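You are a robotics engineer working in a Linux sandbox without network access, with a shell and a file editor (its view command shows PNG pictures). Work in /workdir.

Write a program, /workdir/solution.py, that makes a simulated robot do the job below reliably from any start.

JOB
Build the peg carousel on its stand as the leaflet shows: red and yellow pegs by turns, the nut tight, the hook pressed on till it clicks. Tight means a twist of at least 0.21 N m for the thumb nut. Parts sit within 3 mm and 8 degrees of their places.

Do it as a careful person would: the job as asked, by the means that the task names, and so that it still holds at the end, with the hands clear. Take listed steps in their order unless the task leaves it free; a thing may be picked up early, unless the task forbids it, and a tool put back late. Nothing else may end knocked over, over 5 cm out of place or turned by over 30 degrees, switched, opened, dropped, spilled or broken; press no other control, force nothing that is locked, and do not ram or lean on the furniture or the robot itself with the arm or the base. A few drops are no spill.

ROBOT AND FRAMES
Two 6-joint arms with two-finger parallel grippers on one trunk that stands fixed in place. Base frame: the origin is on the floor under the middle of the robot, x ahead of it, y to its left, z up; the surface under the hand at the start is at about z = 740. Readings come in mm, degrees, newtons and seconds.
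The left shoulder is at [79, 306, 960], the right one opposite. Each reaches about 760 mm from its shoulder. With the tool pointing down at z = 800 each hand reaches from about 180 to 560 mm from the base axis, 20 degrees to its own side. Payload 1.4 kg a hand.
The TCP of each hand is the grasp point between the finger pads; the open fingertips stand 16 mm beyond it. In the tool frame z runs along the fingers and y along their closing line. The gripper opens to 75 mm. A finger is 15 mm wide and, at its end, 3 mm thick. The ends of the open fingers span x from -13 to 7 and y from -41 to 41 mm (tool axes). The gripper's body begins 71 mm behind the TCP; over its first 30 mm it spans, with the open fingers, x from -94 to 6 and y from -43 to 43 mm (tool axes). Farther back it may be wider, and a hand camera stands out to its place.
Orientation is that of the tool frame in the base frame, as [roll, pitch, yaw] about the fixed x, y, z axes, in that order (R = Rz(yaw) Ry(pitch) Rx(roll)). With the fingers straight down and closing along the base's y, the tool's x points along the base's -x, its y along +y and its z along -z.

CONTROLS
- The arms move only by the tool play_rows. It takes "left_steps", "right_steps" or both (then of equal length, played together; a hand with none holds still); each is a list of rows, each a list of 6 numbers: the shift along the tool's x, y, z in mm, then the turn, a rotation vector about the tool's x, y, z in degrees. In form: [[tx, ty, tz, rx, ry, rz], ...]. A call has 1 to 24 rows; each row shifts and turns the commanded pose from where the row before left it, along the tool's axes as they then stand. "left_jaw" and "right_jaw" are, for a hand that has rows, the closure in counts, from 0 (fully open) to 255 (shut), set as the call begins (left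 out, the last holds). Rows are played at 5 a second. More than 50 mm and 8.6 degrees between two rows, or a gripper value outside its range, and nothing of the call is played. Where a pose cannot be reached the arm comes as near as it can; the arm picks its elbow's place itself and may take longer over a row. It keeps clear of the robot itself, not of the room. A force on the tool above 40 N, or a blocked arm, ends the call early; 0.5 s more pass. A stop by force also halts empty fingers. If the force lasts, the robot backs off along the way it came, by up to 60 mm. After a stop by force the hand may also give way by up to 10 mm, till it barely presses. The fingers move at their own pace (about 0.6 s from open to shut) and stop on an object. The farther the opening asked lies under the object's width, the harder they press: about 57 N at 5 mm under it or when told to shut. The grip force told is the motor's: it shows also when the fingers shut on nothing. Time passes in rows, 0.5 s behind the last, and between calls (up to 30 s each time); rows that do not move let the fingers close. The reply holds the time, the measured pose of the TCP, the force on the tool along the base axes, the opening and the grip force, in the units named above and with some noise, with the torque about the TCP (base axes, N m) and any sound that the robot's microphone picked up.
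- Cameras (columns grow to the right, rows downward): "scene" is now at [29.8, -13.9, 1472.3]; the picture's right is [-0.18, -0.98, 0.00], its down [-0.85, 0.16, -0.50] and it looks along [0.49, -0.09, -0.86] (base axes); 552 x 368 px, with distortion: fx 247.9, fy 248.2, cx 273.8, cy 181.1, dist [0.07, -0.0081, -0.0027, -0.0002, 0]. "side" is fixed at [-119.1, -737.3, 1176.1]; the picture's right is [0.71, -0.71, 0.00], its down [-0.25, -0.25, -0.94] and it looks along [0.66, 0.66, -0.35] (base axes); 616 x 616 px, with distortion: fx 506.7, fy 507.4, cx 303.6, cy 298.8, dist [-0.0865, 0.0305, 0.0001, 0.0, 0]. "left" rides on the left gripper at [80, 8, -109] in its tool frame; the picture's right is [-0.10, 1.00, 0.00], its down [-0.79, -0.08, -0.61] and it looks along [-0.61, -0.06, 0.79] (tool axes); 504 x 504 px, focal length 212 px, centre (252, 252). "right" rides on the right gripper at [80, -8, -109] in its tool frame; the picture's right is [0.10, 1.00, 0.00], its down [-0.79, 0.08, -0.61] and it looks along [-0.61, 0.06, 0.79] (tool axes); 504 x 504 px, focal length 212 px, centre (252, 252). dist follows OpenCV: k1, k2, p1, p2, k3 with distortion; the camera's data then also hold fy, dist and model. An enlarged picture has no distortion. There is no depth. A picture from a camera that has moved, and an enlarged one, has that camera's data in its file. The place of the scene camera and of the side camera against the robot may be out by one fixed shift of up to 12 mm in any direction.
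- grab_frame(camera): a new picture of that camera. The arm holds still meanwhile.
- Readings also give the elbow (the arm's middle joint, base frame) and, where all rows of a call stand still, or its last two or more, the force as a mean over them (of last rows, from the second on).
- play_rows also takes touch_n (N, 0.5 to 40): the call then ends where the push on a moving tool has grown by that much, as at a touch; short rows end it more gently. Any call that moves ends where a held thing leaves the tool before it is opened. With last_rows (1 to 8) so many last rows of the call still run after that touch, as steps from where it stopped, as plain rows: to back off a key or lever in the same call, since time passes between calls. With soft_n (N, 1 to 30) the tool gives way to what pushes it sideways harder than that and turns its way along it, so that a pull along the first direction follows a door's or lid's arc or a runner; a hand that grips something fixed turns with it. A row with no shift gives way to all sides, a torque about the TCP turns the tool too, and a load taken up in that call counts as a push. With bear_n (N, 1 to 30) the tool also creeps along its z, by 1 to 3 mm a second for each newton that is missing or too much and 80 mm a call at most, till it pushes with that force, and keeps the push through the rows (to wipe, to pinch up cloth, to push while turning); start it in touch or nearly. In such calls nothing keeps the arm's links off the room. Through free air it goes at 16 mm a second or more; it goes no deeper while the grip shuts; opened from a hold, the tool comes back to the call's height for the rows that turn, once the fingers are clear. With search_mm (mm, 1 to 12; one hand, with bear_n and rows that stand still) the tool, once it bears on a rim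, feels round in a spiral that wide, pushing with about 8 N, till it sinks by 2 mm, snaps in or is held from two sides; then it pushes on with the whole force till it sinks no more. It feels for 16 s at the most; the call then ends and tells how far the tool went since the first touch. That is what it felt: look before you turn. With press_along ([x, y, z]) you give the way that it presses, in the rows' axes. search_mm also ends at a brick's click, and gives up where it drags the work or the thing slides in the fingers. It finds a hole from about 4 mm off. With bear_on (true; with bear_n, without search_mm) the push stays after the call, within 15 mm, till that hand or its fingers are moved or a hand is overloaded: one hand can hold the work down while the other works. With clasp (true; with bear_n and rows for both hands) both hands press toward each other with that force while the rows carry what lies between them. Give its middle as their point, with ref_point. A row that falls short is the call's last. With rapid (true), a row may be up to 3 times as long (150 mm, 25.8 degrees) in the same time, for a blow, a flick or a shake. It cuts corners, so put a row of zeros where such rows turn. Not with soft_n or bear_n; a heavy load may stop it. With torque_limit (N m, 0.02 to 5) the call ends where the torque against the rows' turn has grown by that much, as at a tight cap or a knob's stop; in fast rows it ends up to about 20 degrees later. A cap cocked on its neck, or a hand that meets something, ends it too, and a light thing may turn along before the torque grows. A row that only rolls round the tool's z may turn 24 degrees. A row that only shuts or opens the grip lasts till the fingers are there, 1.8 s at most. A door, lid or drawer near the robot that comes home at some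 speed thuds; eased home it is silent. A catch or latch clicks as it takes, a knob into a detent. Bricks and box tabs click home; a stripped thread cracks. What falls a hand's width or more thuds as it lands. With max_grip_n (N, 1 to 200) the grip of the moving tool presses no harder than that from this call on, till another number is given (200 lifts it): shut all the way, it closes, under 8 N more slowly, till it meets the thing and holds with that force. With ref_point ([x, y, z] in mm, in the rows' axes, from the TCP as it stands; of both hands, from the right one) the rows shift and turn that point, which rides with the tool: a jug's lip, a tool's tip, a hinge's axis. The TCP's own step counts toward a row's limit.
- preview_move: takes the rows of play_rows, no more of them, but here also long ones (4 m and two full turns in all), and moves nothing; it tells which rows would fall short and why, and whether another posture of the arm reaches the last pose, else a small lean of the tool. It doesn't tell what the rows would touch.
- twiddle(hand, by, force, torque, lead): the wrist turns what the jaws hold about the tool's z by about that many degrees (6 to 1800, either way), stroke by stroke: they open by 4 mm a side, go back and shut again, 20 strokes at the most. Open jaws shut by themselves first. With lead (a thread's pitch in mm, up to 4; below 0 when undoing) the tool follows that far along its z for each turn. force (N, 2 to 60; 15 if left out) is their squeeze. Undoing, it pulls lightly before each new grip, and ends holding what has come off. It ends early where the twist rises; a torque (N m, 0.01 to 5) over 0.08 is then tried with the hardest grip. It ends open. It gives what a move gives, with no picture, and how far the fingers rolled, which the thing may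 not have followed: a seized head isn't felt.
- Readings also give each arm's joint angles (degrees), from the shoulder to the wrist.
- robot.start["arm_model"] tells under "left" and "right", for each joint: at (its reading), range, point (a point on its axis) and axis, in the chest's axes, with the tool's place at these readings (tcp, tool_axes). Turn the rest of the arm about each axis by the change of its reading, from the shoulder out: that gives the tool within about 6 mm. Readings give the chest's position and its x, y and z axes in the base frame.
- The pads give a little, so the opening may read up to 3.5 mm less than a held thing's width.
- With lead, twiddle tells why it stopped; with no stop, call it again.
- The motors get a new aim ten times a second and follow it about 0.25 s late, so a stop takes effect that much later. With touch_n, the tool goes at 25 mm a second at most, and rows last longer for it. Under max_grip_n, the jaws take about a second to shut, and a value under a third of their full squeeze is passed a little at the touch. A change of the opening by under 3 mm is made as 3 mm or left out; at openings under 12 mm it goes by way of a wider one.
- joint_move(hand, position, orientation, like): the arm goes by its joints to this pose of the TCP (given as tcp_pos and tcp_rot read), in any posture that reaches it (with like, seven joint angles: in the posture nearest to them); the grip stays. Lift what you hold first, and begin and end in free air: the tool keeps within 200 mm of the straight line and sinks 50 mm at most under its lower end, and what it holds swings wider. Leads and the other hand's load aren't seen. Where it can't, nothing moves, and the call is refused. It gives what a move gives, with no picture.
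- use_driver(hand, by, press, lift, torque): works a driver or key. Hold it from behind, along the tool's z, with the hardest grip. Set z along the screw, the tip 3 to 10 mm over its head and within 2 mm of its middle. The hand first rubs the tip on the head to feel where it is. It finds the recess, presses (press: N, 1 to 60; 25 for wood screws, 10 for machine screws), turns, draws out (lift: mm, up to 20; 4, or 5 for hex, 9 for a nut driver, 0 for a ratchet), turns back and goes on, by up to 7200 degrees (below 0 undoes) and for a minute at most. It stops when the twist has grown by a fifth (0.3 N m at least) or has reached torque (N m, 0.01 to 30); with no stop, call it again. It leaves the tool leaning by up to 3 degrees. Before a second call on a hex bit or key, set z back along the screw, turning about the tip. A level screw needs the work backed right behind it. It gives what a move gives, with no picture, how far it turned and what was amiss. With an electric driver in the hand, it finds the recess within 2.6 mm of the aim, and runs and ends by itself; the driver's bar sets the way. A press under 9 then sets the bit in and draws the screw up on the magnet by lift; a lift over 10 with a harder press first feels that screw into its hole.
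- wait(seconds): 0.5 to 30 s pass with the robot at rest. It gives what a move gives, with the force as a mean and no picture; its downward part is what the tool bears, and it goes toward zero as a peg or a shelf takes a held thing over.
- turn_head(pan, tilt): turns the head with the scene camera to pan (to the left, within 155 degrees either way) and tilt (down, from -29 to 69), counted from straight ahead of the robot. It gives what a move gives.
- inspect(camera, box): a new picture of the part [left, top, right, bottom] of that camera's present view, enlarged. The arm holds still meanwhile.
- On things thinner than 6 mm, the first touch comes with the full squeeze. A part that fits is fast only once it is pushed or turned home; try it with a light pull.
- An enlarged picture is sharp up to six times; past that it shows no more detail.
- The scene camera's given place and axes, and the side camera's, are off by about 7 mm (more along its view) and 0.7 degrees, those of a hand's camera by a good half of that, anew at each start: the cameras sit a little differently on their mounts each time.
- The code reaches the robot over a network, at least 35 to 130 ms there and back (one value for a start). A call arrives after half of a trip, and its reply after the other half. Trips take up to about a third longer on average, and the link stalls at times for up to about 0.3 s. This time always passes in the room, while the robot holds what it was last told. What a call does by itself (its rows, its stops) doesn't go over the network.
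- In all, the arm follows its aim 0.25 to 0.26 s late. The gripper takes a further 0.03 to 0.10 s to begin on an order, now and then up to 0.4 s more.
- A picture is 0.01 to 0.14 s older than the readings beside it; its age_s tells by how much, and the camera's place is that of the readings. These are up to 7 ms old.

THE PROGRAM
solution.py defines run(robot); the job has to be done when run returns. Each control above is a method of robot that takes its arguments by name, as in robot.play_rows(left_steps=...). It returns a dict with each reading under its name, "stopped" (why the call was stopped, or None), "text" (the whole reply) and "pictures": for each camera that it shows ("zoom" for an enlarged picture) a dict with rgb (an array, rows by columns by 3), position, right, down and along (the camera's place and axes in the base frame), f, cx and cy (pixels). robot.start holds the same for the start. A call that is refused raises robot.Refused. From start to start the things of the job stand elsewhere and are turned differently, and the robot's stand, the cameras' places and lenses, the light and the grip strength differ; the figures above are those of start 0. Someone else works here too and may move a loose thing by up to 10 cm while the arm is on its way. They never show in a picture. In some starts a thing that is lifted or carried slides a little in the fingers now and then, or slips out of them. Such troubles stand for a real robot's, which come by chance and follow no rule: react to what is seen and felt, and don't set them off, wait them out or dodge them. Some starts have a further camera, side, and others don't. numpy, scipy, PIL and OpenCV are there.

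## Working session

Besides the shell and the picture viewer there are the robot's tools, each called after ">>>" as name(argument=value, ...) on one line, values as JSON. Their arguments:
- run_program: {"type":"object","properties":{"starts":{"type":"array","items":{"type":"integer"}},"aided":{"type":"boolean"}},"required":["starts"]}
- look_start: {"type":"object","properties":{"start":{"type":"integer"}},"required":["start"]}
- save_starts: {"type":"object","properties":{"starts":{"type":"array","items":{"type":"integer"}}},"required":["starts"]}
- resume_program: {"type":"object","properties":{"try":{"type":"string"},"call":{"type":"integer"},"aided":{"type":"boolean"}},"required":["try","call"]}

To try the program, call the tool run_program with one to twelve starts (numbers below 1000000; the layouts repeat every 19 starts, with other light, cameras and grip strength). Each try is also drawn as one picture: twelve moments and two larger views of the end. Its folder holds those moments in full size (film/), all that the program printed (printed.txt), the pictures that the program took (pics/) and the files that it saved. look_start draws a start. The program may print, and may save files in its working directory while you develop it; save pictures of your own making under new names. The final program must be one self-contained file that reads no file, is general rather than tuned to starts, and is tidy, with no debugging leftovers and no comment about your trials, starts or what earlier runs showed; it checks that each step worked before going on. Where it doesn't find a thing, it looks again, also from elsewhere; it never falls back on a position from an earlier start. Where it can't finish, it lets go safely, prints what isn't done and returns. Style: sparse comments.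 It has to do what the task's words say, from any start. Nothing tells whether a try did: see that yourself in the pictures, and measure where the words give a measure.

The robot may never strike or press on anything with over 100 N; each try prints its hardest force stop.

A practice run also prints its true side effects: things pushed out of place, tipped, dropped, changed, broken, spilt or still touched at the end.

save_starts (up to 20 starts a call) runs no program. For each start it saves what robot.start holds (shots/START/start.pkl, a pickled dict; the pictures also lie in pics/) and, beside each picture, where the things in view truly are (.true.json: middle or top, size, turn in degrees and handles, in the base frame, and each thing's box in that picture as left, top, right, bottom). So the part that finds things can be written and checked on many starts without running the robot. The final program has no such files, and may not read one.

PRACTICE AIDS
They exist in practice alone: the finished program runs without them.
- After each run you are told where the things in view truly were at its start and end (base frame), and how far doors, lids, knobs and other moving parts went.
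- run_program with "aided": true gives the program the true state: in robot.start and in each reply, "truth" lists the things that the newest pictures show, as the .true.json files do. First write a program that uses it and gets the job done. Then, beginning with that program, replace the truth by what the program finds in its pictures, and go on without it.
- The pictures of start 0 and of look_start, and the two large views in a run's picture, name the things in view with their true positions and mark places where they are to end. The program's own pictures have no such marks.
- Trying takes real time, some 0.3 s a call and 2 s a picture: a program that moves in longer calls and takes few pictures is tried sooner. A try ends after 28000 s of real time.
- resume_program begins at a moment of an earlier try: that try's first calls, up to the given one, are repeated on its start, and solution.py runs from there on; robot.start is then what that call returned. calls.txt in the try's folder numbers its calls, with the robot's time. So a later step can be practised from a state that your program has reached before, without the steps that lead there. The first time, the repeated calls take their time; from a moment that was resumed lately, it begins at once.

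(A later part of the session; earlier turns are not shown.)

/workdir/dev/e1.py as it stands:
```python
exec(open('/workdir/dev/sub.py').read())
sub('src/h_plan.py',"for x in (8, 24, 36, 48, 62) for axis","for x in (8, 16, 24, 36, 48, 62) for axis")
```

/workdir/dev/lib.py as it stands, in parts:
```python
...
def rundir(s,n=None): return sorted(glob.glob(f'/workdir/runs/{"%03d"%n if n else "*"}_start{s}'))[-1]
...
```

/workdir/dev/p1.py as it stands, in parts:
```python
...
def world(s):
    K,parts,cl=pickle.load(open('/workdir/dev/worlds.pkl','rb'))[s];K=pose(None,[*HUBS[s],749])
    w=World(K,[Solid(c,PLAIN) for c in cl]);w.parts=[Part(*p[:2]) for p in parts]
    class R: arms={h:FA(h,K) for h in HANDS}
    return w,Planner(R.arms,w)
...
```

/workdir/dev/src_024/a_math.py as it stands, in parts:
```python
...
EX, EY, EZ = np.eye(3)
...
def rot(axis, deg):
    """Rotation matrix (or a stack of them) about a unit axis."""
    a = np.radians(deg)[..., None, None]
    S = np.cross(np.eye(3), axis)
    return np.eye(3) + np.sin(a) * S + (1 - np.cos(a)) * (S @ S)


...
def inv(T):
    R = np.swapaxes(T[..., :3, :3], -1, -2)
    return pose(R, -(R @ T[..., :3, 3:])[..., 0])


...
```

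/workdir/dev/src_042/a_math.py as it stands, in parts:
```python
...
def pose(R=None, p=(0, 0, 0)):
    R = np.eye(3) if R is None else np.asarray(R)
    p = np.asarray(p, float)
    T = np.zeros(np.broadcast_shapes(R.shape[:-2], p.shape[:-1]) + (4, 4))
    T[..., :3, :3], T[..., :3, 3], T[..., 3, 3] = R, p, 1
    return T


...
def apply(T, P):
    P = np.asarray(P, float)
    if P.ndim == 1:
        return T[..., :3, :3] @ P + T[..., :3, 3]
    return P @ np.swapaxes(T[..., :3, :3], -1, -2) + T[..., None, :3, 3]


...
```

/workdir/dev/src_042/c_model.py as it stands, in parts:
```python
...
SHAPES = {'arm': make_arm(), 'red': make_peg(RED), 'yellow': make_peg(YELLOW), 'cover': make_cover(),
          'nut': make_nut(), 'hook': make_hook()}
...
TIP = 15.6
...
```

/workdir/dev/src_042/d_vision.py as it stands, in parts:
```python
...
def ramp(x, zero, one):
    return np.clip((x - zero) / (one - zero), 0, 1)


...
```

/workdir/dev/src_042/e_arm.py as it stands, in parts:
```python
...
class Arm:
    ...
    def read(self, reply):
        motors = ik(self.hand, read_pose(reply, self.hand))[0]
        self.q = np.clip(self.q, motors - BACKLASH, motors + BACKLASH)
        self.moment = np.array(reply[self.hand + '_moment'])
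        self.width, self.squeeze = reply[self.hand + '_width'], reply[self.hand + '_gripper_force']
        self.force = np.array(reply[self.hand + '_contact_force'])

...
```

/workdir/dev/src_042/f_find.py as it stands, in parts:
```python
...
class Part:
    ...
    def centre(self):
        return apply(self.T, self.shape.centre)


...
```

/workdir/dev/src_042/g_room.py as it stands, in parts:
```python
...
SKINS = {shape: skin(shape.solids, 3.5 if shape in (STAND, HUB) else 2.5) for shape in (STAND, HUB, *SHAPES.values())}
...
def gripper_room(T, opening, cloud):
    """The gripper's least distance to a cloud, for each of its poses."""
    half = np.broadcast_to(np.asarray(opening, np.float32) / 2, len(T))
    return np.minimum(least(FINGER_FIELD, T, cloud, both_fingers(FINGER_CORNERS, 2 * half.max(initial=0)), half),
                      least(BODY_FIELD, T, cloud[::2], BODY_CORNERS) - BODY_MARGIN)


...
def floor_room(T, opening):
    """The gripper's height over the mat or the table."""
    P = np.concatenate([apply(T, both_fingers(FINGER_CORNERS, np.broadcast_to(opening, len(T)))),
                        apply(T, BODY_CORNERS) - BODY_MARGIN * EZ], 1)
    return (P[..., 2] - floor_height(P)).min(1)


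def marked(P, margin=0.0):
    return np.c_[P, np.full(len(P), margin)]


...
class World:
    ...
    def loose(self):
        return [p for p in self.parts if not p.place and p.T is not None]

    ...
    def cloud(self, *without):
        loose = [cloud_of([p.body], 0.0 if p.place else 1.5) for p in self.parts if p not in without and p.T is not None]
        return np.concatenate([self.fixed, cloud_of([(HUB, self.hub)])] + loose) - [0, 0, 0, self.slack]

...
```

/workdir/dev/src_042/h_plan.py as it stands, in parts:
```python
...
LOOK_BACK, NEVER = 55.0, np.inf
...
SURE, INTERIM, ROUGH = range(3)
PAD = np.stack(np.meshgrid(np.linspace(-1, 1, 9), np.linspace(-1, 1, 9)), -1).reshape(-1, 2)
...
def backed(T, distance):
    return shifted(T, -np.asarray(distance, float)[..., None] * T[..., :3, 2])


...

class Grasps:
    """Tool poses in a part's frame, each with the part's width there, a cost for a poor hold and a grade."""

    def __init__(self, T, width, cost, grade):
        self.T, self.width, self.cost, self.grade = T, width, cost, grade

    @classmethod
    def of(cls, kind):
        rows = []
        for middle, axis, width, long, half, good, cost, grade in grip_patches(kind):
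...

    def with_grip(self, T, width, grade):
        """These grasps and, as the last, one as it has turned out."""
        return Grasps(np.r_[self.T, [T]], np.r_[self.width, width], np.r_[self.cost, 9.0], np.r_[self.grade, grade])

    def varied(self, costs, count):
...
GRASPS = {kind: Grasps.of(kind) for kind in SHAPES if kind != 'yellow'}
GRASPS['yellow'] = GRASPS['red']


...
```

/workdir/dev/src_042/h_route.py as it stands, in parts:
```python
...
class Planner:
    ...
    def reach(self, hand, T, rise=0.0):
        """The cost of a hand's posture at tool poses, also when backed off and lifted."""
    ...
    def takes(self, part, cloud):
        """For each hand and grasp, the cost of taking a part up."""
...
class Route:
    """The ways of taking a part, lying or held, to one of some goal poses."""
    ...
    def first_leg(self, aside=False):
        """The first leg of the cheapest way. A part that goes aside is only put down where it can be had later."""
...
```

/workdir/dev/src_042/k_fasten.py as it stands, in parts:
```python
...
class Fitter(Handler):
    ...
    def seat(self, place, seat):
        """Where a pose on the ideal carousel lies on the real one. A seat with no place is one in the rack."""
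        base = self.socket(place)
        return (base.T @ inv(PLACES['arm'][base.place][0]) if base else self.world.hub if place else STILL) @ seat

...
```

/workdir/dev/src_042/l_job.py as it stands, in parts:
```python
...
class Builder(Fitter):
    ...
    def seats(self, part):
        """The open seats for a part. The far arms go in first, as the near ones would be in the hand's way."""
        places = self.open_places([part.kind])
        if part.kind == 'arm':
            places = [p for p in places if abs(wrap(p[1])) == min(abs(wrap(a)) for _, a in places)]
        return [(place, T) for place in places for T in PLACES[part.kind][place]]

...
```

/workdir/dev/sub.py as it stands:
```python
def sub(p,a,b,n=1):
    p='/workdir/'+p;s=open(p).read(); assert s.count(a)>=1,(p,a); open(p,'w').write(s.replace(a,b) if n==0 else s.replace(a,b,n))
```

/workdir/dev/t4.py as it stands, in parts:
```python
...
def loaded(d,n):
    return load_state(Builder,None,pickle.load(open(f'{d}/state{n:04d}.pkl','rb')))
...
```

View /tmp/m.png

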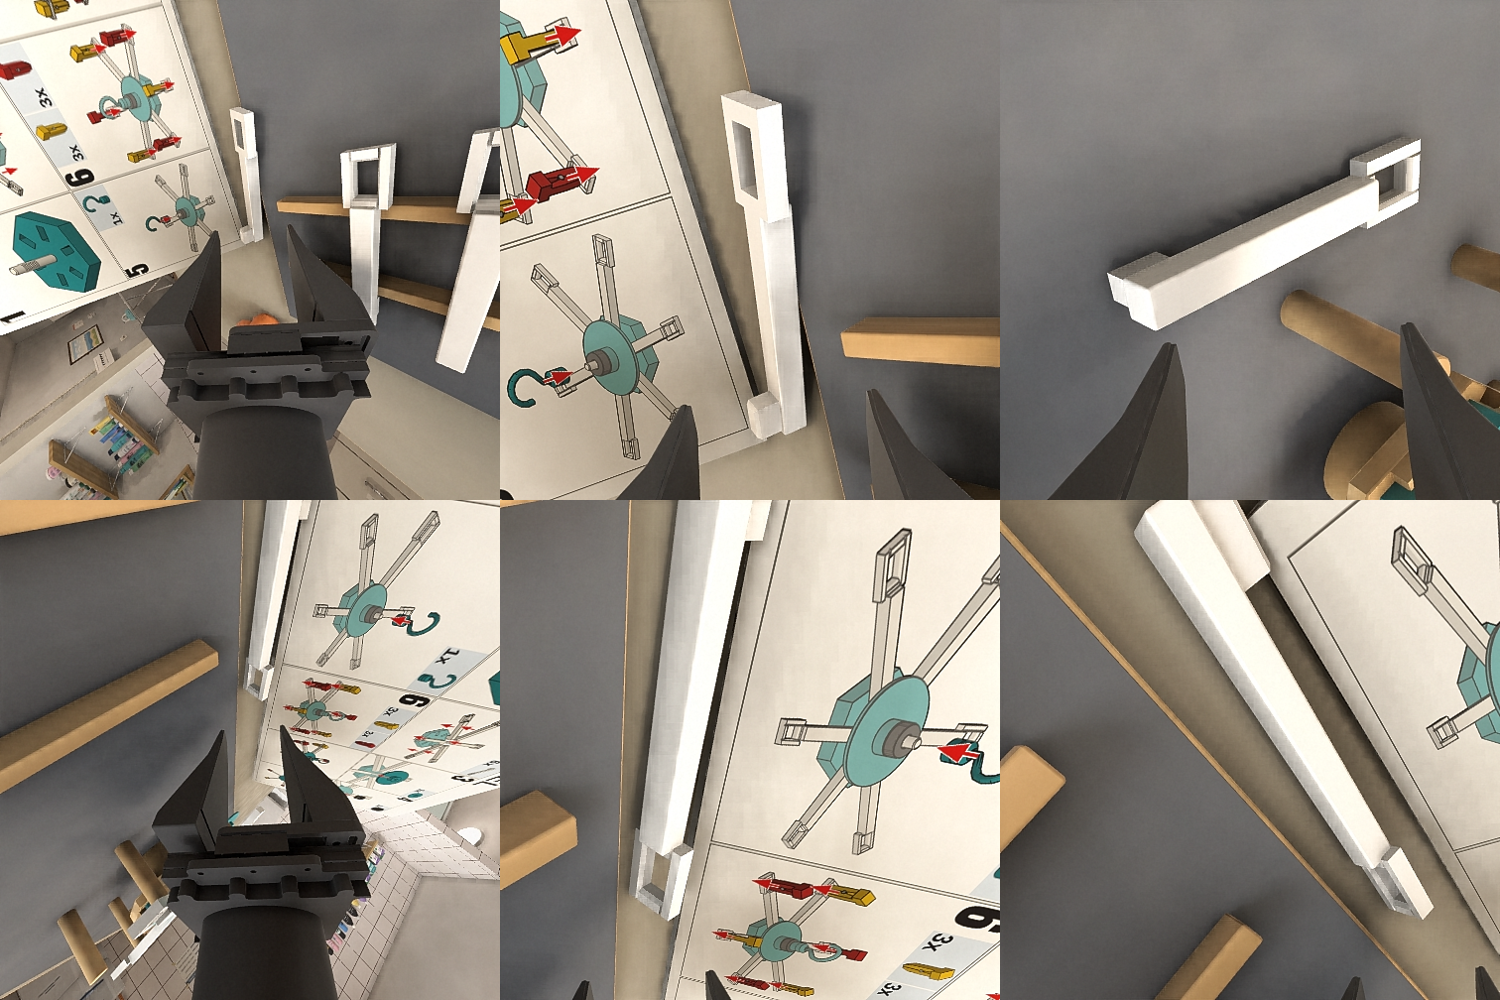

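```bash
cd /workdir && sed -n 1,89p src/c_model.py | cut -c1-170; cat dev/xp.py; cat dev/mk.sh; cat dev/lib.py | head -50; ls runs/042_start147 | grep state | tr '\n' ' '; cat dev/q23.py | head -40
```

```text
# ---------------------------------------------------------------- the kit (mm)
# Kit frame: on the mat's top under the stud, x toward the leaflet, z up.

TABLE_Z, MAT_X, MAT_Y = -9.0, (-185.9, 141.8), (-387.5, 387.5)
HUB_TOP, STUD_TOP, SOCKET_RADIUS = 61.5, 111.5, 29.0
RACK_X, RACK_Y, RACK_TOP = (-55.0, -125.0), (-355.0, -185.0), 55.7
SPOKES = [30 + 60 * k for k in range(6)]
HEX = 1 / np.cos(np.pi / 6)


def make_stand():
    wood = [lathe([(49.5 * HEX, 36), (49.5 * HEX, 45.5)], 6), lathe([(25, 0), (25, 36)]),
            lathe([(3.55, 0), (3.55, 7.1)], 12, at=(20, -200))]
    for a in SPOKES:
        wood += [lathe([(7, 0), (7, 61)], 20, at=(rot(EZ, a) @ EX * 92)[:2]),
                 block((44.4, 49.5), (-17, 17), (45.5, 53.5)) @ rot(EZ, a).T]
    wood += [block((-154.5, 115), (y - 4, y + 4), (0, 12.9)) for y in (240.1, 295.1)]
    for x in RACK_X:
        wood += [block((x + s * 6.7, x + s * 11), RACK_Y, (47.3, RACK_TOP)) for s in (-1, 1)]
        wood += [block((x - 10.6, x + 10.6), (y, y + s * 8), (0, 47.3)) for y, s in zip(RACK_Y, (1, -1))]
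    return Shape([Solid(p, WOOD) for p in wood], [(rectangle(MAT_X, MAT_Y, 0), MAT)], step=2, halo=0)


def make_hub():
    sockets = [(rectangle((20.8, 37.2), (-4.2, 4.2), HUB_TOP) @ rot(EZ, a).T, PLAIN) for a in SPOKES]
    stud = lathe([(4.9, HUB_TOP), (4.9, STUD_TOP - 1.3), (3.9, STUD_TOP)])
    return Shape([Solid(lathe([(43 * HEX, 45.5), (43 * HEX, HUB_TOP)], 6), TEAL), Solid(stud, WHITE, crease=60)],
                 sockets, step=1, halo=0)


def make_arm():
    """x runs from the tab's middle to the eye, z = 0 is the bar's underside."""
    tab = np.r_[block((-7.7, 7.7), (-3.9, 3.9), (-9.6, 0)), rectangle((-6.9, 6.9), (-3.1, 3.1), -10.4)]
    return Shape([Solid(rounded_block((-10, 82.6), (-6, 6), (0, 11.6), 0.8), WHITE, crease=50),
                  Solid(tab, WHITE, crease=50), Solid(block((104.8, 109), (-6, 6), (0, 8)), WHITE),
                  *(Solid(block((80, 109), (s * 6, s * 10.8), (0, 8)), WHITE) for s in (-1, 1))], step=1)


def make_peg(colour):
    """z = 0 is the head's underside; the legs are wide along x."""
    legs = np.concatenate([rectangle((-a, a), (-b, b), z) for a, b, z in
                           ((8.5, 5, 0), (8.5, 5, -20), (7.5, 5, -40.5), (3.6, 3.6, -50.2))])
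    return Shape([Solid(rounded_block((-8.5, 8.5), (-10.5, 10.5), (0, 14), 1.7), colour, crease=50),
                  Solid(legs, colour)], step=1)


def make_cover():
    return Shape([Solid(lathe([(46, 0), (46, 3.2)], 48), TEAL), Solid(lathe([(15, 3.2), (15, 15.3)], 32), TEAL)],
                 [(circle(5.4, 15.3), PLAIN)], step=1)


def make_nut():
    return Shape([Solid(lathe([(14.5, 0), (14.5, 10.7)], 48), BLACK)], [(circle(6.14, 10.7), PLAIN)], step=0.7)


def make_hook():
    a = np.radians(np.linspace(-50, 200, 11))
    path = np.r_[[[0, 22.5], [0, 29.3]], np.c_[19.8 * np.cos(a), 55.1 + 19.8 * np.sin(a)]]
    return Shape([Solid(lathe([(10, 0), (10, 17.5), (5, 22.5)]), TEAL)] + wire(path, 3.65, TEAL),
                 [(circle(5.4, 0)[::-1], PLAIN)], step=1)


STAND, HUB = make_stand(), make_hub()
SHAPES = {'arm': make_arm(), 'red': make_peg(RED), 'yellow': make_peg(YELLOW), 'cover': make_cover(),
          'nut': make_nut(), 'hook': make_hook()}


# ---------------------------------------------------------------- the gripper (tool frame)

def make_finger(side):
    """One finger with its pad at y = 0."""
    rows = [(TIP, 7, -5, 0, 2.8), (-11, 6.7, -28, 0.4, 7.8), (-41, 6.5, -64, 5, 20.5)]
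    rings = [rectangle((a, b), (side * c, side * d), z) for z, a, b, c, d in rows]
    rings.append(block((6.5, -94), (side * 5, side * 25), (-49, -62)))
    return Shape([Solid(np.r_[a, b], DARK, drawn=n < 2) for n, (a, b) in enumerate(zip(rings, rings[1:]))], halo=1.5)


TIP = 15.6
FINGERS = {side: make_finger(side) for side in (-1, 1)}
PALM = Shape([Solid(block((-90, 7), (-43, 43), (-86, -59)), DARK),
              Solid(lathe([(32, -215), (32, -86)], 12, at=(-44, 0)), DARK)], halo=1.5)
CAMERA = Shape([Solid(block((-13, 13), (-21, 21), (-28, 0)) @ rot(EY, -37.6).T + [80, 0, -109], DARK),
                Solid(np.r_[block((-20, -10), (-14, 14), (-135, -105)), block((85, 95), (-14, 14), (-140, -118))], DARK)], halo=3)


def gripper_bodies(T, width):
    return [(PALM, T)] + [(FINGERS[s], T @ pose(None, [0, s * width / 2, 0])) for s in (-1, 1)]


import pickle, traceback
np.set_printoptions(precision=2, suppress=True, linewidth=200)
_T0, LIMIT = time.time(), 9999
_LOG = {'f': None, 'n': 0, 'rig': None}


def note(*a, view=None, bodies=(), views=()):
    if _LOG['f'] is None:
        _LOG['f'] = open('out.txt', 'w')
    tag = ''
    for view in [view] * (view is not None) + list(views):
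        _LOG['n'] += 1
        tag += ' [v%03d]' % _LOG['n']
        im = np.clip(view.rgb, 0, 255).astype(np.uint8)[..., ::-1].copy()
        names = {id(s): k for k, s in dict(SHAPES, STAND=STAND, HUB=HUB, PALM=PALM, F1=FINGERS[1], F0=FINGERS[-1], CAMERA=CAMERA).items()}
        pickle.dump(dict(jpg=cv2.imencode('.jpg', im, [1, 96])[1], f=view.f, c=view.c, T=view.T, gains=view.gains,
                         blind=[(names[id(s)], T) for s, T in view.blind], others=[(names[id(s)], T) for s, T in view.others],
                         world=[(names[id(s)], T) for s, T in _LOG['w'].world.bodies()] if _LOG['w'].world else [], bodies=[(names[id(s)], T) for s, T in bodies]),
                    open('v%03d.pkl' % _LOG['n'], 'wb'))
    rig = _LOG['rig']
    print('%d %.0fs' % (rig.count, getattr(rig, 'last', {}).get('time_s', 0)) if rig else '', *a, tag, file=_LOG['f'], flush=True)


_call = Rig.call


def _counted(self, name, **k):
    _LOG['rig'] = self
    self.count = getattr(self, 'count', 0) + 1
    t0 = time.time()
    r = _call(self, name, **k)
    if 'c' not in _LOG:
        _LOG['c'] = open('calls.pkl', 'wb')
    pickle.dump(dict(n=self.count, name=name, k=k, t0=t0, t1=time.time(), aim={h: a.aim for h, a in self.arms.items()},
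                     r={a: b for a, b in r.items() if a != 'pictures'}), _LOG['c'])
    _LOG['c'].flush()
    if 'left_tcp_pos' in r:
        self.last = r
    odd = [l for l in r.get('text', '').split('\n') if any(x in l.lower() for x in ('sound', 'click', 'thud', 'short', 'crack', 'hear'))]
    if r.get('stopped') or odd:
        note('!!', name, r.get('stopped'), odd)
    return r


Rig.call = _counted


def save_state(w):
    st = dict(kit=w.rig.kit, frame=w.frame, scene=(w.scene.T, w.scene.gains), hub=w.world.hub, clutter=[s.points for s in w.world.clutter[:-1]],
              parts=[dict((k, v) for k, v in p.__dict__.items() if k != 'shape') for p in w.world.parts], count=w.rig.count, failed=w.planner.failed,
              reply={k: v for k, v in w.rig.last.items() if k != 'pictures'},
              extra={k: v for k, v in w.__dict__.items() if isinstance(v, (int, float, bool, str, set, np.ndarray))},
              duds=w.duds, last_seen=None,
              arms={h: dict(cal=a.cal.__dict__, held=w.world.parts.index(a.held) if a.held else None,
                            rest={k: v for k, v in a.__dict__.items() if k not in ('cal', 'held', 'rig')}) for h, a in w.arms.items()})
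    pickle.dump(st, open('state%04d.pkl' % w.rig.count, 'wb'))
    note('STATE', w.rig.count, 'real %.0f' % (time.time() - _T0))
    if time.time() - _T0 > LIMIT:
        raise TimeoutError


def load_state(cls, robot, st):
    class Fake:
        Refused = robot.Refused if robot else Trouble
        start = dict(st['reply'], pictures={h: dict(right=EX, down=EY, along=EZ, position=ORIGIN, f=1, cx=1, cy=1, rgb=np.zeros((2, 2, 3))) for h in HANDS + ('scene',)})
    w = cls(Fake)
    w.rig.robot, w.rig.kit, w.frame, w.rig.count, w.rig.last = robot, st['kit'], st['frame'], st['count'], st['reply']
    w.__dict__.update(st['extra'])
    w.scene = type('S', (), dict(T=st['scene'][0], gains=st['scene'][1]))
    w.world = World(st['kit'], [Solid(p, PLAIN) for p in st['clutter']])
    w.world.hub = st['hub']
    w.head = st['kit'] @ w.scene.T if w.head is None else w.head
    w.planner = Planner(w.arms, w.world)
    w.planner.failed, w.duds = st['failed'], st.get('duds', w.duds)
    _LOG['w'] = w
    for d in st['parts']:
        p = Part(d['kind'], STILL)
        p.__dict__.update(d)
        w.world.parts.append(p)
    for h, d in st['arms'].items():
        a = w.arms[h]
        a.__dict__.update(d['rest'])
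        a.cal.__dict__.update(d['cal'])
        a.held = None if d['held'] is None else w.world.parts[d['held']]
    _LOG['rig'] = w.rig
    return w
#!/bin/bash
# [LIMIT=s] mk.sh exp.py [state.pkl]: build solution.py from src + experiment
cd /workdir; cat src/[a-l]_*.py dev/xp.py $1 | sed "s/@LIMIT@/${LIMIT:-6000}/" > solution.py
if [ -n "$2" ]; then python3 -c "
import base64,sys
print('STATE = pickle.loads(__import__(\"base64\").b64decode(%r))' % base64.b64encode(open('$2','rb').read()))" >> solution.py; fi
python3 -m py_compile solution.py
import glob,pickle,sys,json,os
for _f in sorted(glob.glob('/workdir/src/[a-y]_*.py')): exec(compile(open(_f).read(),_f,'exec'))
sys.path.insert(0,'/workdir/dev')
from mont import mont
np.set_printoptions(precision=2,suppress=True,linewidth=170)
I4=np.eye(4)
def draw(v,items,up=1,col=(255,0,255),others=()):
    im=cv2.resize(v.rgb[...,::-1].copy(),None,fx=up,fy=up,interpolation=cv2.INTER_CUBIC)
    for sh,T in items:
        k,_=visible_edges(v,sh,T,list(others)+[b for b in getattr(v,'world',()) if not (b[0] is sh and np.abs(b[1]-T).max()<12)],900)
        for p in v.pixel(apply(T,sh.P[k])): cv2.circle(im,tuple(np.int32(np.round(((p+.5)*up-.5)*16))),10,col,-1,cv2.LINE_AA,4)
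    return im
def pics(run):
    L=pickle.load(open(f'/workdir/runs/{run}/log.pkl','rb'));out=[];last=L[0][2]
    for n,(name,k,r) in enumerate(L):
        if 'left_tcp_pos' in r: last=r
        if name in('inspect','grab_frame'): out.append((n,name,k['camera'],list(r['pictures'].values())[0],last))
    return out,L[0][2]
def load(s):
    o=pickle.load(open(sorted(glob.glob(f'/workdir/runs/01[12]_start{s}/out.pkl'))[-1],'rb'));K=find_kit(o['all'])
    m=mosaic(o['all'],[t for b,t in o['tiles']]);v=View(m,inv(K)@camera_pose(m));g=white_balance(v)
    H,sup,c=fit_camera(v,[(STAND,I4),(HUB,I4)],[],inv(v.T)[:3,3],[(v.T,spread(8,1))],[10,6,3,2,2])
    return o,K,v,sup
HUBS={0:(560,-100),1:(510,-100),8:(510,-100),2:(560,0),9:(560,0),12:(560,0),16:(560,0),3:(510,0),4:(510,50),6:(510,50),7:(510,50),11:(510,50),5:(460,200),10:(510,-50),18:(510,-50),13:(510,100),14:(560,-50),15:(510,150),17:(410,250)}
NAMES={'carousel arm':'arm','hub cover':'cover','red hanging peg':'red','yellow hanging peg':'yellow','thumb nut':'nut','swivel hook':'hook'}
def survey(s):
    o,K,v,sup=load(s);sol,cov=find_clutter(v)
    ign=cov|~area_mask(v,WORK_X,WORK_Y,(TABLE_Z,40))
    known=[(STAND,I4),(HUB,I4)];parts=[]
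    for kind in ('cover','hook','red','yellow','nut','arm'):
        f=find_parts(v,kind,COUNTS[kind],known,ign);parts+=f;known+=[p.body for p in f]
    return o,K,v,sol,parts
def nominal_mount(hand):
    s = 1 if hand == 'left' else -1
    along = unit([-80, -8 * s, 103.6]);right = unit(np.cross(EZ, along)) * -1
    return pose(np.c_[right, np.cross(along, right), along], [80, 8 * s, -109])
def note(*a,**k): pass
SH=dict(SHAPES,STAND=STAND,HUB=HUB,PALM=PALM,F1=FINGERS[1],F0=FINGERS[-1],CAMERA=CAMERA)
def rundir(s,n=None): return sorted(glob.glob(f'/workdir/runs/{"%03d"%n if n else "*"}_start{s}'))[-1]
def getview(d,n):
    o=pickle.load(open(f'{d}/v{n:03d}.pkl','rb'));rgb=cv2.imdecode(o['jpg'],1)[...,::-1].copy()
    v=View(dict(rgb=rgb,f=o['f'],cx=o['c'][0]+.5,cy=o['c'][1]+.5),o['T'],o['gains'],[(SH[k],T) for k,T in o['blind']],[(SH[k],T) for k,T in o.get('others',())]);v.world=[(SH[k],T) for k,T in o.get('world',())];v.things=v.world
    return v,[(SH[k],T) for k,T in o['bodies']]
def calls(d):
    out=[]
    with open(d+'/calls.pkl','rb') as f:
        while True:
            try: out.append(pickle.load(f))
            except EOFError: return out
state0039.pkl state0044.pkl state0064.pkl state0071.pkl state0074.pkl state0094.pkl state0109.pkl state0135.pkl state0185.pkl state0230.pkl state0270.pkl state0291.pkl state0340.pkl state0368.pkl state0406.pkl state0415.pkl state0430.pkl state0456.pkl state0484.pkl state0510.pkl state0539.pkl state0569.pkl state0599.pkl state0629.pkl state0659.pkl state0694.pkl state0721.pkl state0726.pkl state0761.pkl state0766.pkl state0794.pkl state0799.pkl state0821.pkl state0836.pkl state0870.pkl state0875.pkl state0903.pkl state0908.pkl state0941.pkl state0968.pkl state0994.pkl state1022.pkl state1057.pkl state1083.pkl state1114.pkl state1143.pkl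 state1149.pkl state1164.pkl state1170.pkl state1185.pkl state1198.pkl state1213.pkl state1247.pkl state1253.pkl state1268.pkl state1281.pkl state1296.pkl state1302.pkl state1317.pkl state1349.pkl state1355.pkl state1370.pkl state1376.pkl state1391.pkl state1397.pkl state1412.pkl state1423.pkl state1438.pkl state1444.pkl state1459.pkl state1465.pkl state1480.pkl state1489.pkl state1504.pkl state1513.pkl state1528.pkl state1541.pkl state1545.pkl state1550.pkl exec(open('/workdir/dev/t4.py').read().split("if __name__")[0])
for s,run in ((76,33),(38,31),(90,33)):
    d=rundir(s,run);st=int(sorted(glob.glob(d+'/state*'))[-1][-8:-4])
    w=loaded(d,st);print(s,'kit',w.rig.kit[:3,3])
    pegs=[p for p in w.world.parts if p.kind in PEGS]
    G=GRASPS['red'];place=('red',30)
    goal=shifted(w.seat(place,PLACES['red'][place][0]),11*EZ);cloud=w.world.cloud(*pegs)
    T=goal@G.T;k=np.flatnonzero((T[:,2,2]<-0.15)&(G.grade==SURE));T=T[k]
    q,m=w.arms['left'].joints(T);r=w.planner.reach('left',T,53);a=w.planner.access(T,G.width[k],cloud)[0]
    for i in np.argsort(-m)[:400]:
        if m[i]>-3 and np.isfinite(a[i]): print('   z',T[i,:3,2],'w',G.width[k[i]],'cost %.1f margin %.1f reach %.1f access %.1f'%(G.cost[k[i]],m[i],r[i],a[i]),q[i].round())
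```

```bash
cd /workdir && export OMP_NUM_THREADS=1 && sed -n 1,12p dev/t4.py | cut -c1-200; cat > dev/w1.py <<'E'
exec(open('/workdir/dev/t4.py').read().split("if __name__")[0])
old_patches=grip_patches
def mk(patches):
    global grip_patches
    grip_patches=lambda kind: patches
    rows=[]
    for middle, axis, width, long, half, good, cost, grade in patches:
        patch = middle + (PAD * half) @ [long, np.cross(axis, long)]
        for y in (axis, -axis):
            R = rot(y, np.arange(0, 360, 7.5)) @ np.c_[np.cross(y, long), y, long]
            for depth in (1.5, 4.0, 7.0, 10.5):
                T = pose(R, middle - R @ [1 - 0.3 * depth, 0, TIP - depth])
                P = apply(inv(T), patch)
                inside = np.minimum(np.minimum(TIP - P[..., 2], 7 - P[..., 0]), P[..., 0] + 5 + 0.87 * (TIP - P[..., 2]))
                share = ramp(inside, -0.5, 1.5).mean(1) * 4 * half[0] * half[1] / good
                costs = np.where(share > 0.35, cost + 3 * np.maximum(1 - share, 0) ** 2, NEVER)
                rows.append((T, np.full(len(T), float(width)), costs, np.full(len(T), grade)))
    g = Grasps(*map(np.concatenate, zip(*rows)))
    g, own = g[np.isfinite(g.cost)], marked(SKINS[SHAPES['arm']][::2])
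    for back, extra in ((0, 0), (0, 8), (20, 8), (40, 8)):
        g = g[gripper_room(backed(g.T, back), g.width + extra, own) > extra * 0.3 - 0.8]
    return g
OLD=GRASPS['arm']
NEW=mk([((94.5, y, 4), EX, 29, EZ, (4, 2.4), 30, 1.2, INTERIM) for y in (-8.4, 8.4,-10,10)])
print(len(OLD),len(NEW))
if __name__=='__main__':
  for run,s,sts in ((42,147,(64,71,74,406,430,456,484,510,539,569,629,721,836,968,1143)),(33,90,None),(33,109,None)):
    d=rundir(s,run)
    if sts is None: sts=[int(f[-8:-4]) for f in sorted(glob.glob(d+'/state*'))][2:26:3]
    for st in sts:
        w=loaded(d,st)
        for p in w.world.loose():
            if p.kind=='arm' and p.centre[0]>130:
                out=[]
                for G in (OLD,NEW):
                    GRASPS['arm']=G
                    for slack in (0,1,2):
                        w.world.slack=slack
                        c=w.planner.takes(p,w.world.cloud(p)); out.append('%.1f'%c.min())
                print(s,st,p.centre.round(),'x',p.T[:3,0].round(2),'z',p.T[:3,2].round(2),out)
E
python3 dev/w1.py
```

```text
exec(open('/workdir/dev/lib.py').read())
_n=note
exec(open('/workdir/dev/xp.py').read().replace("Rig.call = _counted",""))
def note(*a,**k): print(*a)
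def loaded(d,n):
    return load_state(Builder,None,pickle.load(open(f'{d}/state{n:04d}.pkl','rb')))
if __name__=='__main__':
  w=loaded(rundir(1,24),int(sys.argv[1]))
  part=[p for p in w.world.parts if p.place][-1]
  for arm in w.arms.values():
    points=apply(part.T,SKINS[part.shape][::20])
    rays = POSTS @ arm.mount[:3, :3] @ GAZE
10278 17
147 64 [149. 224.   9.] x [-0.27 -0.96  0.06] z [-0.96  0.27 -0.12] ['inf', 'inf', '2.9', 'inf', 'inf', 'inf']
147 71 [152. 228.   8.] x [-0.31 -0.95  0.1 ] z [-0.33  0.   -0.94] ['inf', 'inf', '4.6', 'inf', 'inf', 'inf']
147 74 [152. 227.   8.] x [-0.3  -0.95  0.1 ] z [-0.33  0.01 -0.94] ['inf', 'inf', 'inf', 'inf', 'inf', 'inf']
147 406 [152. 228.   8.] x [-0.31 -0.94  0.11] z [-0.36  0.01 -0.93] ['3.3', '3.1', '2.9', 'inf', 'inf', 'inf']
147 430 [169. 224.  -0.] x [-0.13 -0.99  0.05] z [-0.99  0.13 -0.01] ['inf', 'inf', '3.8', 'inf', 'inf', 'inf']
147 456 [170. 236.  -0.] x [-0.11 -0.99  0.05] z [-0.99  0.11  0.01] ['inf', 'inf', '3.6', 'inf', 'inf', 'inf']
147 484 [173. 248.  -0.] x [-0.09 -0.99  0.05] z [-1.    0.09  0.01] ['inf', 'inf', '4.9', 'inf', 'inf', 'inf']
147 510 [179. 290.   0.] x [ 0.02 -1.    0.05] z [-1.   -0.02 -0.02] ['inf', 'inf', '3.7', 'inf', 'inf', 'inf']
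147 539 [164. 278.  -0.] x [ 0.04 -1.    0.05] z [-1.   -0.04 -0.01] ['inf', 'inf', 'inf', 'inf', 'inf', 'inf']
147 569 [168. 301.  -0.] x [ 0.11 -0.99  0.05] z [-0.99 -0.11 -0.03] ['inf', 'inf', 'inf', 'inf', 'inf', 'inf']
147 629 [173. 323.  -0.] x [ 0.23 -0.97  0.04] z [-0.97 -0.24 -0.03] ['inf', 'inf', 'inf', 'inf', 'inf', 'inf']
147 721 [154. 351.   0.] x [ 0.02 -1.    0.04] z [ 1.    0.02 -0.02] ['inf', 'inf', 'inf', 'inf', 'inf', 'inf']
147 836 [164. 365.  -0.] x [ 0.13 -0.99  0.05] z [-0.99 -0.13 -0.01] ['inf', 'inf', 'inf', 'inf', 'inf', 'inf']
147 968 [172. 397.   0.] x [ 0.62 -0.78  0.03] z [-0.78 -0.62 -0.02] ['inf', 'inf', 'inf', 'inf', 'inf', 'inf']
147 1143 [178. 430.  -1.] x [ 0.87 -0.5   0.06] z [-0.5  -0.87 -0.03] ['inf', 'inf', 'inf', 'inf', 'inf', 'inf']
90 59 [152. 230.   8.] x [-0.29 -0.95  0.09] z [-0.31  0.01 -0.95] ['inf', 'inf', '5.0', 'inf', 'inf', 'inf']
90 158 [152. 230.   8.] x [-0.29 -0.95  0.09] z [-0.31  0.01 -0.95] ['inf', 'inf', '5.0', 'inf', 'inf', 'inf']
90 296 [152. 230.   8.] x [-0.29 -0.95  0.09] z [-0.31  0.01 -0.95] ['inf', '4.4', '4.0', 'inf', 'inf', 'inf']
90 406 [175. 257.  -0.] x [-0.03 -1.    0.04] z [-1.    0.03  0.  ] ['inf', 'inf', '3.7', 'inf', 'inf', 'inf']
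90 479 [174. 347.  -0.] x [-0.   -1.    0.03] z [-1.    0.    0.02] ['inf', 'inf', '3.6', 'inf', 'inf', 'inf']
90 526 [177. 272.  -0.] x [ 0.07 -1.    0.04] z [-1.   -0.07  0.01] ['inf', 'inf', '3.9', 'inf', 'inf', 'inf']
90 555 [186. 277.  -1.] x [-0.07 -1.    0.03] z [-1.    0.07  0.01] ['inf', 'inf', 'inf', 'inf', 'inf', 'inf']
90 605 [162. 253.  -0.] x [-0.07 -1.    0.04] z [-1.    0.07  0.01] ['inf', 'inf', '3.6', 'inf', 'inf', 'inf']
109 67 [150. 228.   9.] x [-0.36 -0.91  0.18] z [-0.93  0.37  0.04] ['3.2', '2.7', '2.5', 'inf', 'inf', 'inf']
109 191 [150. 228.   9.] x [-0.36 -0.91  0.18] z [-0.93  0.37  0.04] ['3.2', '2.7', '2.5', 'inf', 'inf', 'inf']
109 311 [150. 228.   9.] x [-0.36 -0.91  0.18] z [-0.93  0.37  0.04] ['3.2', '2.7', '2.5', 'inf', 'inf', 'inf']
109 385 [154. 230.  12.] x [-0.32 -0.93  0.2 ] z [-0.13 -0.16 -0.98] ['inf', '3.1', '2.8', 'inf', 'inf', 'inf']
109 445 [170. 246.  -0.] x [-0.1  -0.99  0.05] z [-1.   0.1 -0. ] ['inf', 'inf', '3.5', 'inf', 'inf', 'inf']
109 537 [170. 343.  -0.] x [-0.02 -1.    0.05] z [-1.    0.02 -0.01] ['inf', 'inf', '3.6', 'inf', 'inf', 'inf']
109 597 [153. 366.  10.] x [-0.12 -0.97  0.22] z [-0.99  0.11 -0.02] ['3.2', '2.5', '2.1', 'inf', 'inf', 'inf']
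109 639 [157. 383.  -0.] x [-0.05 -1.    0.08] z [-1.    0.05  0.03] ['inf', 'inf', 'inf', 'inf', 'inf', 'inf']
```

```bash
cd /workdir && export OMP_NUM_THREADS=1 && cat > dev/w2.py <<'E'
exec(open('/workdir/dev/t4.py').read().split("if __name__")[0])
def shoulder_grasps(gap_=0.8):
    rows=[]
    outline=np.array([[7,0,TIP],[-5,0,TIP],[-28,0,-11],[6.7,0,-11]])
    for s in (-1,1):
        for y in (EX,-EX):
            R=rot(y,np.arange(0,360,5.0))@np.c_[np.cross(y,EZ),y,EZ]
            R=R[R[:,1,2]*s<-0.5]
            P=outline@np.swapaxes(R,1,2)
            low=P[np.arange(len(P)),(s*P[:,:2,1]).argmin(1)]
            for z in (0,2,4,6,8):
                T=pose(R,np.array([94.5,s*(6+gap_),z])-low)
                patch=np.array([94.5,s*8.4,4])+(PAD*(4,2.4))@[EZ,EY]
                Q=apply(inv(T),patch)
                inside = np.minimum(np.minimum(TIP - Q[..., 2], 7 - Q[..., 0]), Q[..., 0] + 5 + 0.87 * (TIP - Q[..., 2]))
                share=ramp(inside,-0.5,1.5).mean(1)*4*4*2.4/22
                rows.append((T,np.full(len(T),29.0),np.where(share>0.35,1.2+3*np.maximum(1-share,0)**2,NEVER),np.full(len(T),INTERIM)))
    g = Grasps(*map(np.concatenate, zip(*rows)))
    g, own = g[np.isfinite(g.cost)], marked(SKINS[SHAPES['arm']][::2])
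    n=len(g)
    for back, extra in ((0, 0), (0, 8), (20, 8), (40, 8)):
        g = g[gripper_room(backed(g.T, back), g.width + extra, own) > - 0.8]
    print(n,len(g),g.cost.min(),np.median(g.cost))
    return g
OLD=GRASPS['arm'];NEW=shoulder_grasps()
if __name__=='__main__':
  for run,s,sts in ((42,147,(64,71,430,456,484,510,539,569,629,721,836,968,1143)),(33,90,(406,479,555)),(33,109,(67,445,639))):
    d=rundir(s,run)
    for st in sts:
        w=loaded(d,st)
        for p in w.world.loose():
            if p.kind=='arm' and p.centre[0]>130:
                out=[]
                GRASPS['arm']=NEW
                for slack in (0,1,2):
                    w.world.slack=slack
                    c=w.planner.takes(p,w.world.cloud(p)); out.append('%.1f'%c.min())
                g=np.unravel_index(c.argmin(),c.shape)[1];T=p.T@NEW.T[g]
                TT=p.T@NEW.T
                r=w.planner.reach('left',TT,30);fl=floor_room(TT,38)
                print(s,st,p.centre.round(),out,'z',T[:3,2],'x',T[:3,0],'reach',np.isfinite(r).sum(),'floor',(fl>0).sum(),'both',(np.isfinite(r)&(fl>0)).sum())
E
python3 dev/w2.py
```

```text
392 392 1.2 1.5412992946474022
147 64 [149. 224.   9.] ['3.0', '2.8', '2.6'] z [ 0.69 -0.24 -0.69] x [-0.67  0.15 -0.73] reach 23 floor 167 both 15
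147 71 [152. 228.   8.] ['3.1', '2.8', '2.6'] z [ 0.61 -0.28 -0.74] x [-0.73  0.16 -0.66] reach 41 floor 57 both 9
147 430 [169. 224.  -0.] ['2.8', '2.8', '2.8'] z [ 0.76 -0.13 -0.63] x [-0.63  0.05 -0.77] reach 12 floor 155 both 4
147 456 [170. 236.  -0.] ['4.0', '3.7', '3.4'] z [ 0.75 -0.12 -0.65] x [-0.65  0.03 -0.76] reach 12 floor 159 both 8
147 484 [173. 248.  -0.] ['4.3', '4.0', '3.6'] z [ 0.75 -0.1  -0.65] x [-0.65  0.02 -0.76] reach 12 floor 164 both 8
147 510 [179. 290.   0.] ['inf', 'inf', 'inf'] z [0.85 0.04 0.52] x [-0.52  0.03  0.85] reach 12 floor 159 both 4
147 539 [164. 278.  -0.] ['4.0', '4.0', '4.0'] z [ 0.77  0.   -0.64] x [-0.63 -0.06 -0.77] reach 13 floor 155 both 5
147 569 [168. 301.  -0.] ['3.8', '3.8', '3.8'] z [ 0.73  0.05 -0.69] x [-0.68 -0.11 -0.73] reach 13 floor 159 both 5
147 629 [173. 323.  -0.] ['inf', 'inf', 'inf'] z [0.82 0.22 0.53] x [-0.52 -0.09  0.85] reach 12 floor 159 both 4
147 721 [154. 351.   0.] ['2.7', '2.6', '2.5'] z [ 0.75 -0.01 -0.66] x [-0.66 -0.04 -0.75] reach 11 floor 164 both 11
147 836 [164. 365.  -0.] ['3.0', '3.0', '3.0'] z [ 0.71  0.06 -0.7 ] x [-0.69 -0.13 -0.71] reach 15 floor 155 both 7
147 968 [172. 397.   0.] ['inf', 'inf', 'inf'] z [0.66 0.55 0.52] x [-0.42 -0.3   0.86] reach 0 floor 159 both 0
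147 1143 [178. 430.  -1.] ['inf', 'inf', 'inf'] z [0.4  0.75 0.52] x [-0.3  -0.43  0.85] reach 0 floor 159 both 0
90 406 [175. 257.  -0.] ['inf', '4.4', '4.1'] z [ 0.76 -0.06 -0.64] x [-0.65 -0.01 -0.76] reach 11 floor 159 both 7
90 479 [174. 347.  -0.] ['3.5', '3.3', '3.1'] z [ 0.76 -0.02 -0.65] x [-0.65 -0.02 -0.76] reach 12 floor 164 both 8
90 555 [186. 277.  -1.] ['inf', 'inf', 'inf'] z [ 0.87 -0.04  0.49] x [-0.49  0.06  0.87] reach 9 floor 159 both 5
109 67 [150. 228.   9.] ['3.1', '2.9', '2.7'] z [ 0.64 -0.39 -0.66] x [-0.68  0.12 -0.73] reach 13 floor 176 both 13
109 445 [170. 246.  -0.] ['inf', 'inf', '3.8'] z [ 0.76 -0.11 -0.64] x [-0.64  0.03 -0.77] reach 12 floor 155 both 4
109 639 [157. 383.  -0.] ['2.3', '2.3', '2.3'] z [ 0.8  -0.09 -0.59] x [-0.6  -0.04 -0.8 ] reach 15 floor 164 both 11
```

```bash
cd /workdir && export OMP_NUM_THREADS=1 && python3 - <<'E'
exec(open('/workdir/dev/sub.py').read())
sub('src/h_plan.py','''class Grasps:
    """Tool poses in a part's frame''','''def eye_grasps():
    """Poses, widths, costs and grades of slanting grasps along an arm, with the fingers' corners on a rail of its eye."""
    R = np.concatenate([rot(y, np.arange(0, 360, 2.5)) @ np.c_[np.cross(y, EZ), y, EZ] for y in (EX, -EX)])
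    R = R[(np.abs(R[:, 1, 2]) > 0.53) & (R[:, 1, 2] * R[:, 1, 0] > 0.4)]
    T = pose(R, [94.5, 0, 4] - 6.7 * np.sign(R[:, 1, 2:]) * EY - R @ [7, 0, TIP])
    return T, np.full(len(T), 29.0), np.full(len(T), 2.0), np.full(len(T), INTERIM)


class Grasps:
    """Tool poses in a part's frame''')
sub('src/h_plan.py','''    def with_grip(self, T, width, grade):
        """These grasps and, as the last, one as it has turned out."""
        return Grasps(np.r_[self.T, [T]], np.r_[self.width, width], np.r_[self.cost, 9.0], np.r_[self.grade, grade])
''','''    def joined(self, T, width, cost, grade):
        return Grasps(np.r_[self.T, T], np.r_[self.width, width], np.r_[self.cost, cost], np.r_[self.grade, grade])

    def with_grip(self, T, width, grade):
        """These grasps and, as the last, one as it has turned out."""
        return self.joined([T], width, 9.0, grade)
''')
sub('src/h_plan.py','''GRASPS['yellow'] = GRASPS['red']
''','''GRASPS['yellow'], GRASPS['arm'] = GRASPS['red'], GRASPS['arm'].joined(*eye_grasps())
''')
E
cat > dev/w3.py <<'E'
exec(open('/workdir/dev/t4.py').read().split("if __name__")[0])
E_=eye_grasps();print(len(E_[0]),len(GRASPS['arm']), gripper_room(E_[0],29,marked(SKINS[SHAPES['arm']])).min())
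for run,s,sts in ((42,147,(64,71,74,406,430,456,484,510,539,569,629,721,836)),(33,90,(406,479,555)),(33,109,(67,445,639))):
    d=rundir(s,run)
    for st in sts:
        w=loaded(d,st)
        for p in w.world.loose():
            if p.kind=='arm' and p.centre[0]>130:
                p.moves=0
                for slack in (0,1,2):
                    w.world.slack=slack
                    goals = np.array([w.seat(*seat) for seat in w.seats(p)])
                    t=time.time();leg=Route(w.planner,p,goals).first_leg()
                    if leg.cost<NEVER: break
                print(s,st,p.centre.round(),'slack',slack,leg.hand,leg.action,'%.1f'%leg.cost,'w',GRASPS['arm'].width[leg.g],'cpu %.1f'%(time.time()-t), leg.action=='stop' and (leg.target[:3,3].round(),leg.target[2,:3].round(2)))
E
python3 dev/w3.py
```

```text
52 10330 0.009021536447107792
147 64 [149. 224.   9.] slack 0 left pass 6.0 w 29.0 cpu 0.5 False
147 71 [152. 228.   8.] slack 2 left take 8.1 w 16.2 cpu 0.0 False
147 74 [152. 227.   8.] slack 2 left take inf w 12.0 cpu 0.0 False
147 406 [152. 228.   8.] slack 0 left pass 5.6 w 15.4 cpu 0.5 False
147 430 [169. 224.  -0.] slack 0 left pass 6.7 w 29.0 cpu 0.8 False
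147 456 [170. 236.  -0.] slack 0 left pass 8.2 w 29.0 cpu 0.8 False
147 484 [173. 248.  -0.] slack 0 left pass 8.4 w 29.0 cpu 0.7 False
147 510 [179. 290.   0.] slack 0 left pass 9.3 w 29.0 cpu 0.7 False
147 539 [164. 278.  -0.] slack 0 left pass 7.3 w 29.0 cpu 0.8 False
147 569 [168. 301.  -0.] slack 0 left pass 7.6 w 29.0 cpu 0.7 False
147 629 [173. 323.  -0.] slack 2 left take inf w 12.0 cpu 0.0 False
147 721 [154. 351.   0.] slack 0 left pass 4.7 w 29.0 cpu 0.6 False
147 836 [164. 365.  -0.] slack 0 left pass 7.1 w 29.0 cpu 0.8 False
90 406 [175. 257.  -0.] slack 2 left take 7.2 w 16.2 cpu 0.4 False
90 479 [174. 347.  -0.] slack 0 left stop 11.6 w 29.0 cpu 0.4 (array([  5., 210.,   7.]), array([0.05, 1.  , 0.  ]))
90 555 [186. 277.  -1.] slack 2 left take inf w 12.0 cpu 0.0 False
109 67 [150. 228.   9.] slack 0 left take 6.7 w 16.2 cpu 0.8 False
109 445 [170. 246.  -0.] slack 1 left pass 7.6 w 29.0 cpu 0.8 False
109 639 [157. 383.  -0.] slack 0 left pass 6.4 w 29.0 cpu 0.8 False
```

```bash
cd /workdir && export OMP_NUM_THREADS=1 && python3 - <<'E'
exec(open('/workdir/dev/sub.py').read())
sub('src/h_plan.py','''    R = R[(np.abs(R[:, 1, 2]) > 0.53) & (R[:, 1, 2] * R[:, 1, 0] > 0.4)]
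''','''    R = R[R[:, 1, 2] * R[:, 1, 0] > 0.15]
''')
E
python3 dev/w3.py | head -8; cat dev/full.py; cat dev/full_s.py; sed -n 55,66p runs/042_start147/calls.txt | cut -c1-110; sed -n 425,433p runs/042_start147/calls.txt | cut -c1-110
```

```text
116 10394 0.009021536447107792
147 64 [149. 224.   9.] slack 0 left pass 6.0 w 29.0 cpu 0.5 False
147 71 [152. 228.   8.] slack 2 left take 8.1 w 16.2 cpu 0.0 False
147 74 [152. 227.   8.] slack 2 left take inf w 12.0 cpu 0.0 False
147 406 [152. 228.   8.] slack 0 left pass 5.6 w 15.4 cpu 0.5 False
147 430 [169. 224.  -0.] slack 0 left pass 6.7 w 29.0 cpu 0.7 False
147 456 [170. 236.  -0.] slack 0 left pass 8.2 w 29.0 cpu 0.7 False
147 484 [173. 248.  -0.] slack 0 left pass 8.4 w 29.0 cpu 0.7 False


def run(robot):
    global LIMIT
    LIMIT = @LIMIT@
    try:
        if 'STATE' in globals():
            w = load_state(Builder, robot, STATE)
        else:
            w = _LOG['w'] = Builder(robot)
            w.begin()
        w.build()
    except Exception:
        note(traceback.format_exc())
    note('UNDONE', w.undone())
    print('UNDONE', w.undone())


def run(robot):
    global LIMIT
    LIMIT = @LIMIT@
    try:
        if 'STATE' in globals():
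            w = load_state(Builder, robot, STATE)
        else:
            w = _LOG['w'] = Builder(robot)
            w.begin()
        w.clear(); w.survey(); w.build()
    except Exception:
        note(traceback.format_exc())
    note('UNDONE', w.undone())
    print('UNDONE', w.undone())
55 104.0 s play_rows
56 105.4 s play_rows
57 106.8 s play_rows
58 107.0 s inspect
59 112.5 s play_rows
60 112.7 s grab_frame
61 112.9 s inspect
62 115.4 s play_rows
63 116.7 s play_rows
64 118.8 s play_rows
65 124.3 s play_rows
66 128.0 s play_rows
425 771.3 s inspect
426 771.4 s inspect
427 771.6 s inspect
428 771.7 s inspect
429 771.9 s inspect
430 772.0 s inspect
431 801.4 s play_rows
432 806.8 s play_rows
433 811.0 s play_rows
```

```bash
cd /workdir && export OMP_NUM_THREADS=1 && python3 - <<'E'
exec(open('/workdir/dev/sub.py').read())
sub('src/h_plan.py','''    R = R[R[:, 1, 2] * R[:, 1, 0] > 0.15]
    T = pose(R, [94.5, 0, 4] - 6.7 * np.sign(R[:, 1, 2:]) * EY - R @ [7, 0, TIP])
''','''    straight = R[:, 1, 2] * R[:, 1, 0] > 0
    corners = np.where(straight[:, None], R @ [7, 0, TIP], R @ [-5, 0, TIP])
    T = pose(R, [94.5, 0, 4] - 6.7 * np.sign(R[:, 1, 2:]) * EY - corners)[np.abs(R[:, 1, 2]) > np.where(straight, 0.3, 0.8)]
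''')
sub('src/h_plan.py','of slanting grasps along an arm','of grasps along an arm')
E
python3 dev/w3.py; LIMIT=900 dev/mk.sh dev/full.py runs/042_start147/state0064.pkl
```

```text
176 10454 0.009021536447107792
147 64 [149. 224.   9.] slack 0 left pass 6.0 w 29.0 cpu 0.5 False
147 71 [152. 228.   8.] slack 0 left pass 6.9 w 29.0 cpu 0.5 False
147 74 [152. 227.   8.] slack 0 left pass 7.2 w 29.0 cpu 0.5 False
147 406 [152. 228.   8.] slack 0 left pass 5.6 w 15.4 cpu 0.6 False
147 430 [169. 224.  -0.] slack 0 left pass 6.7 w 29.0 cpu 0.8 False
147 456 [170. 236.  -0.] slack 0 left pass 8.2 w 29.0 cpu 0.8 False
147 484 [173. 248.  -0.] slack 0 left pass 8.4 w 29.0 cpu 0.7 False
147 510 [179. 290.   0.] slack 0 left pass 9.3 w 29.0 cpu 0.7 False
147 539 [164. 278.  -0.] slack 0 left pass 7.3 w 29.0 cpu 0.8 False
147 569 [168. 301.  -0.] slack 0 left pass 7.6 w 29.0 cpu 0.7 False
147 629 [173. 323.  -0.] slack 2 left take inf w 12.0 cpu 0.0 False
147 721 [154. 351.   0.] slack 0 left pass 4.7 w 29.0 cpu 0.6 False
147 836 [164. 365.  -0.] slack 0 left pass 7.1 w 29.0 cpu 0.8 False
90 406 [175. 257.  -0.] slack 2 left take 7.2 w 16.2 cpu 0.4 False
90 479 [174. 347.  -0.] slack 0 left stop 11.6 w 29.0 cpu 0.4 (array([  5., 210.,   7.]), array([0.05, 1.  , 0.  ]))
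90 555 [186. 277.  -1.] slack 2 left take inf w 12.0 cpu 0.0 False
109 67 [150. 228.   9.] slack 0 left take 6.7 w 16.2 cpu 0.8 False
109 445 [170. 246.  -0.] slack 1 left pass 7.6 w 29.0 cpu 0.7 False
109 639 [157. 383.  -0.] slack 0 left pass 6.4 w 29.0 cpu 0.7 False
```

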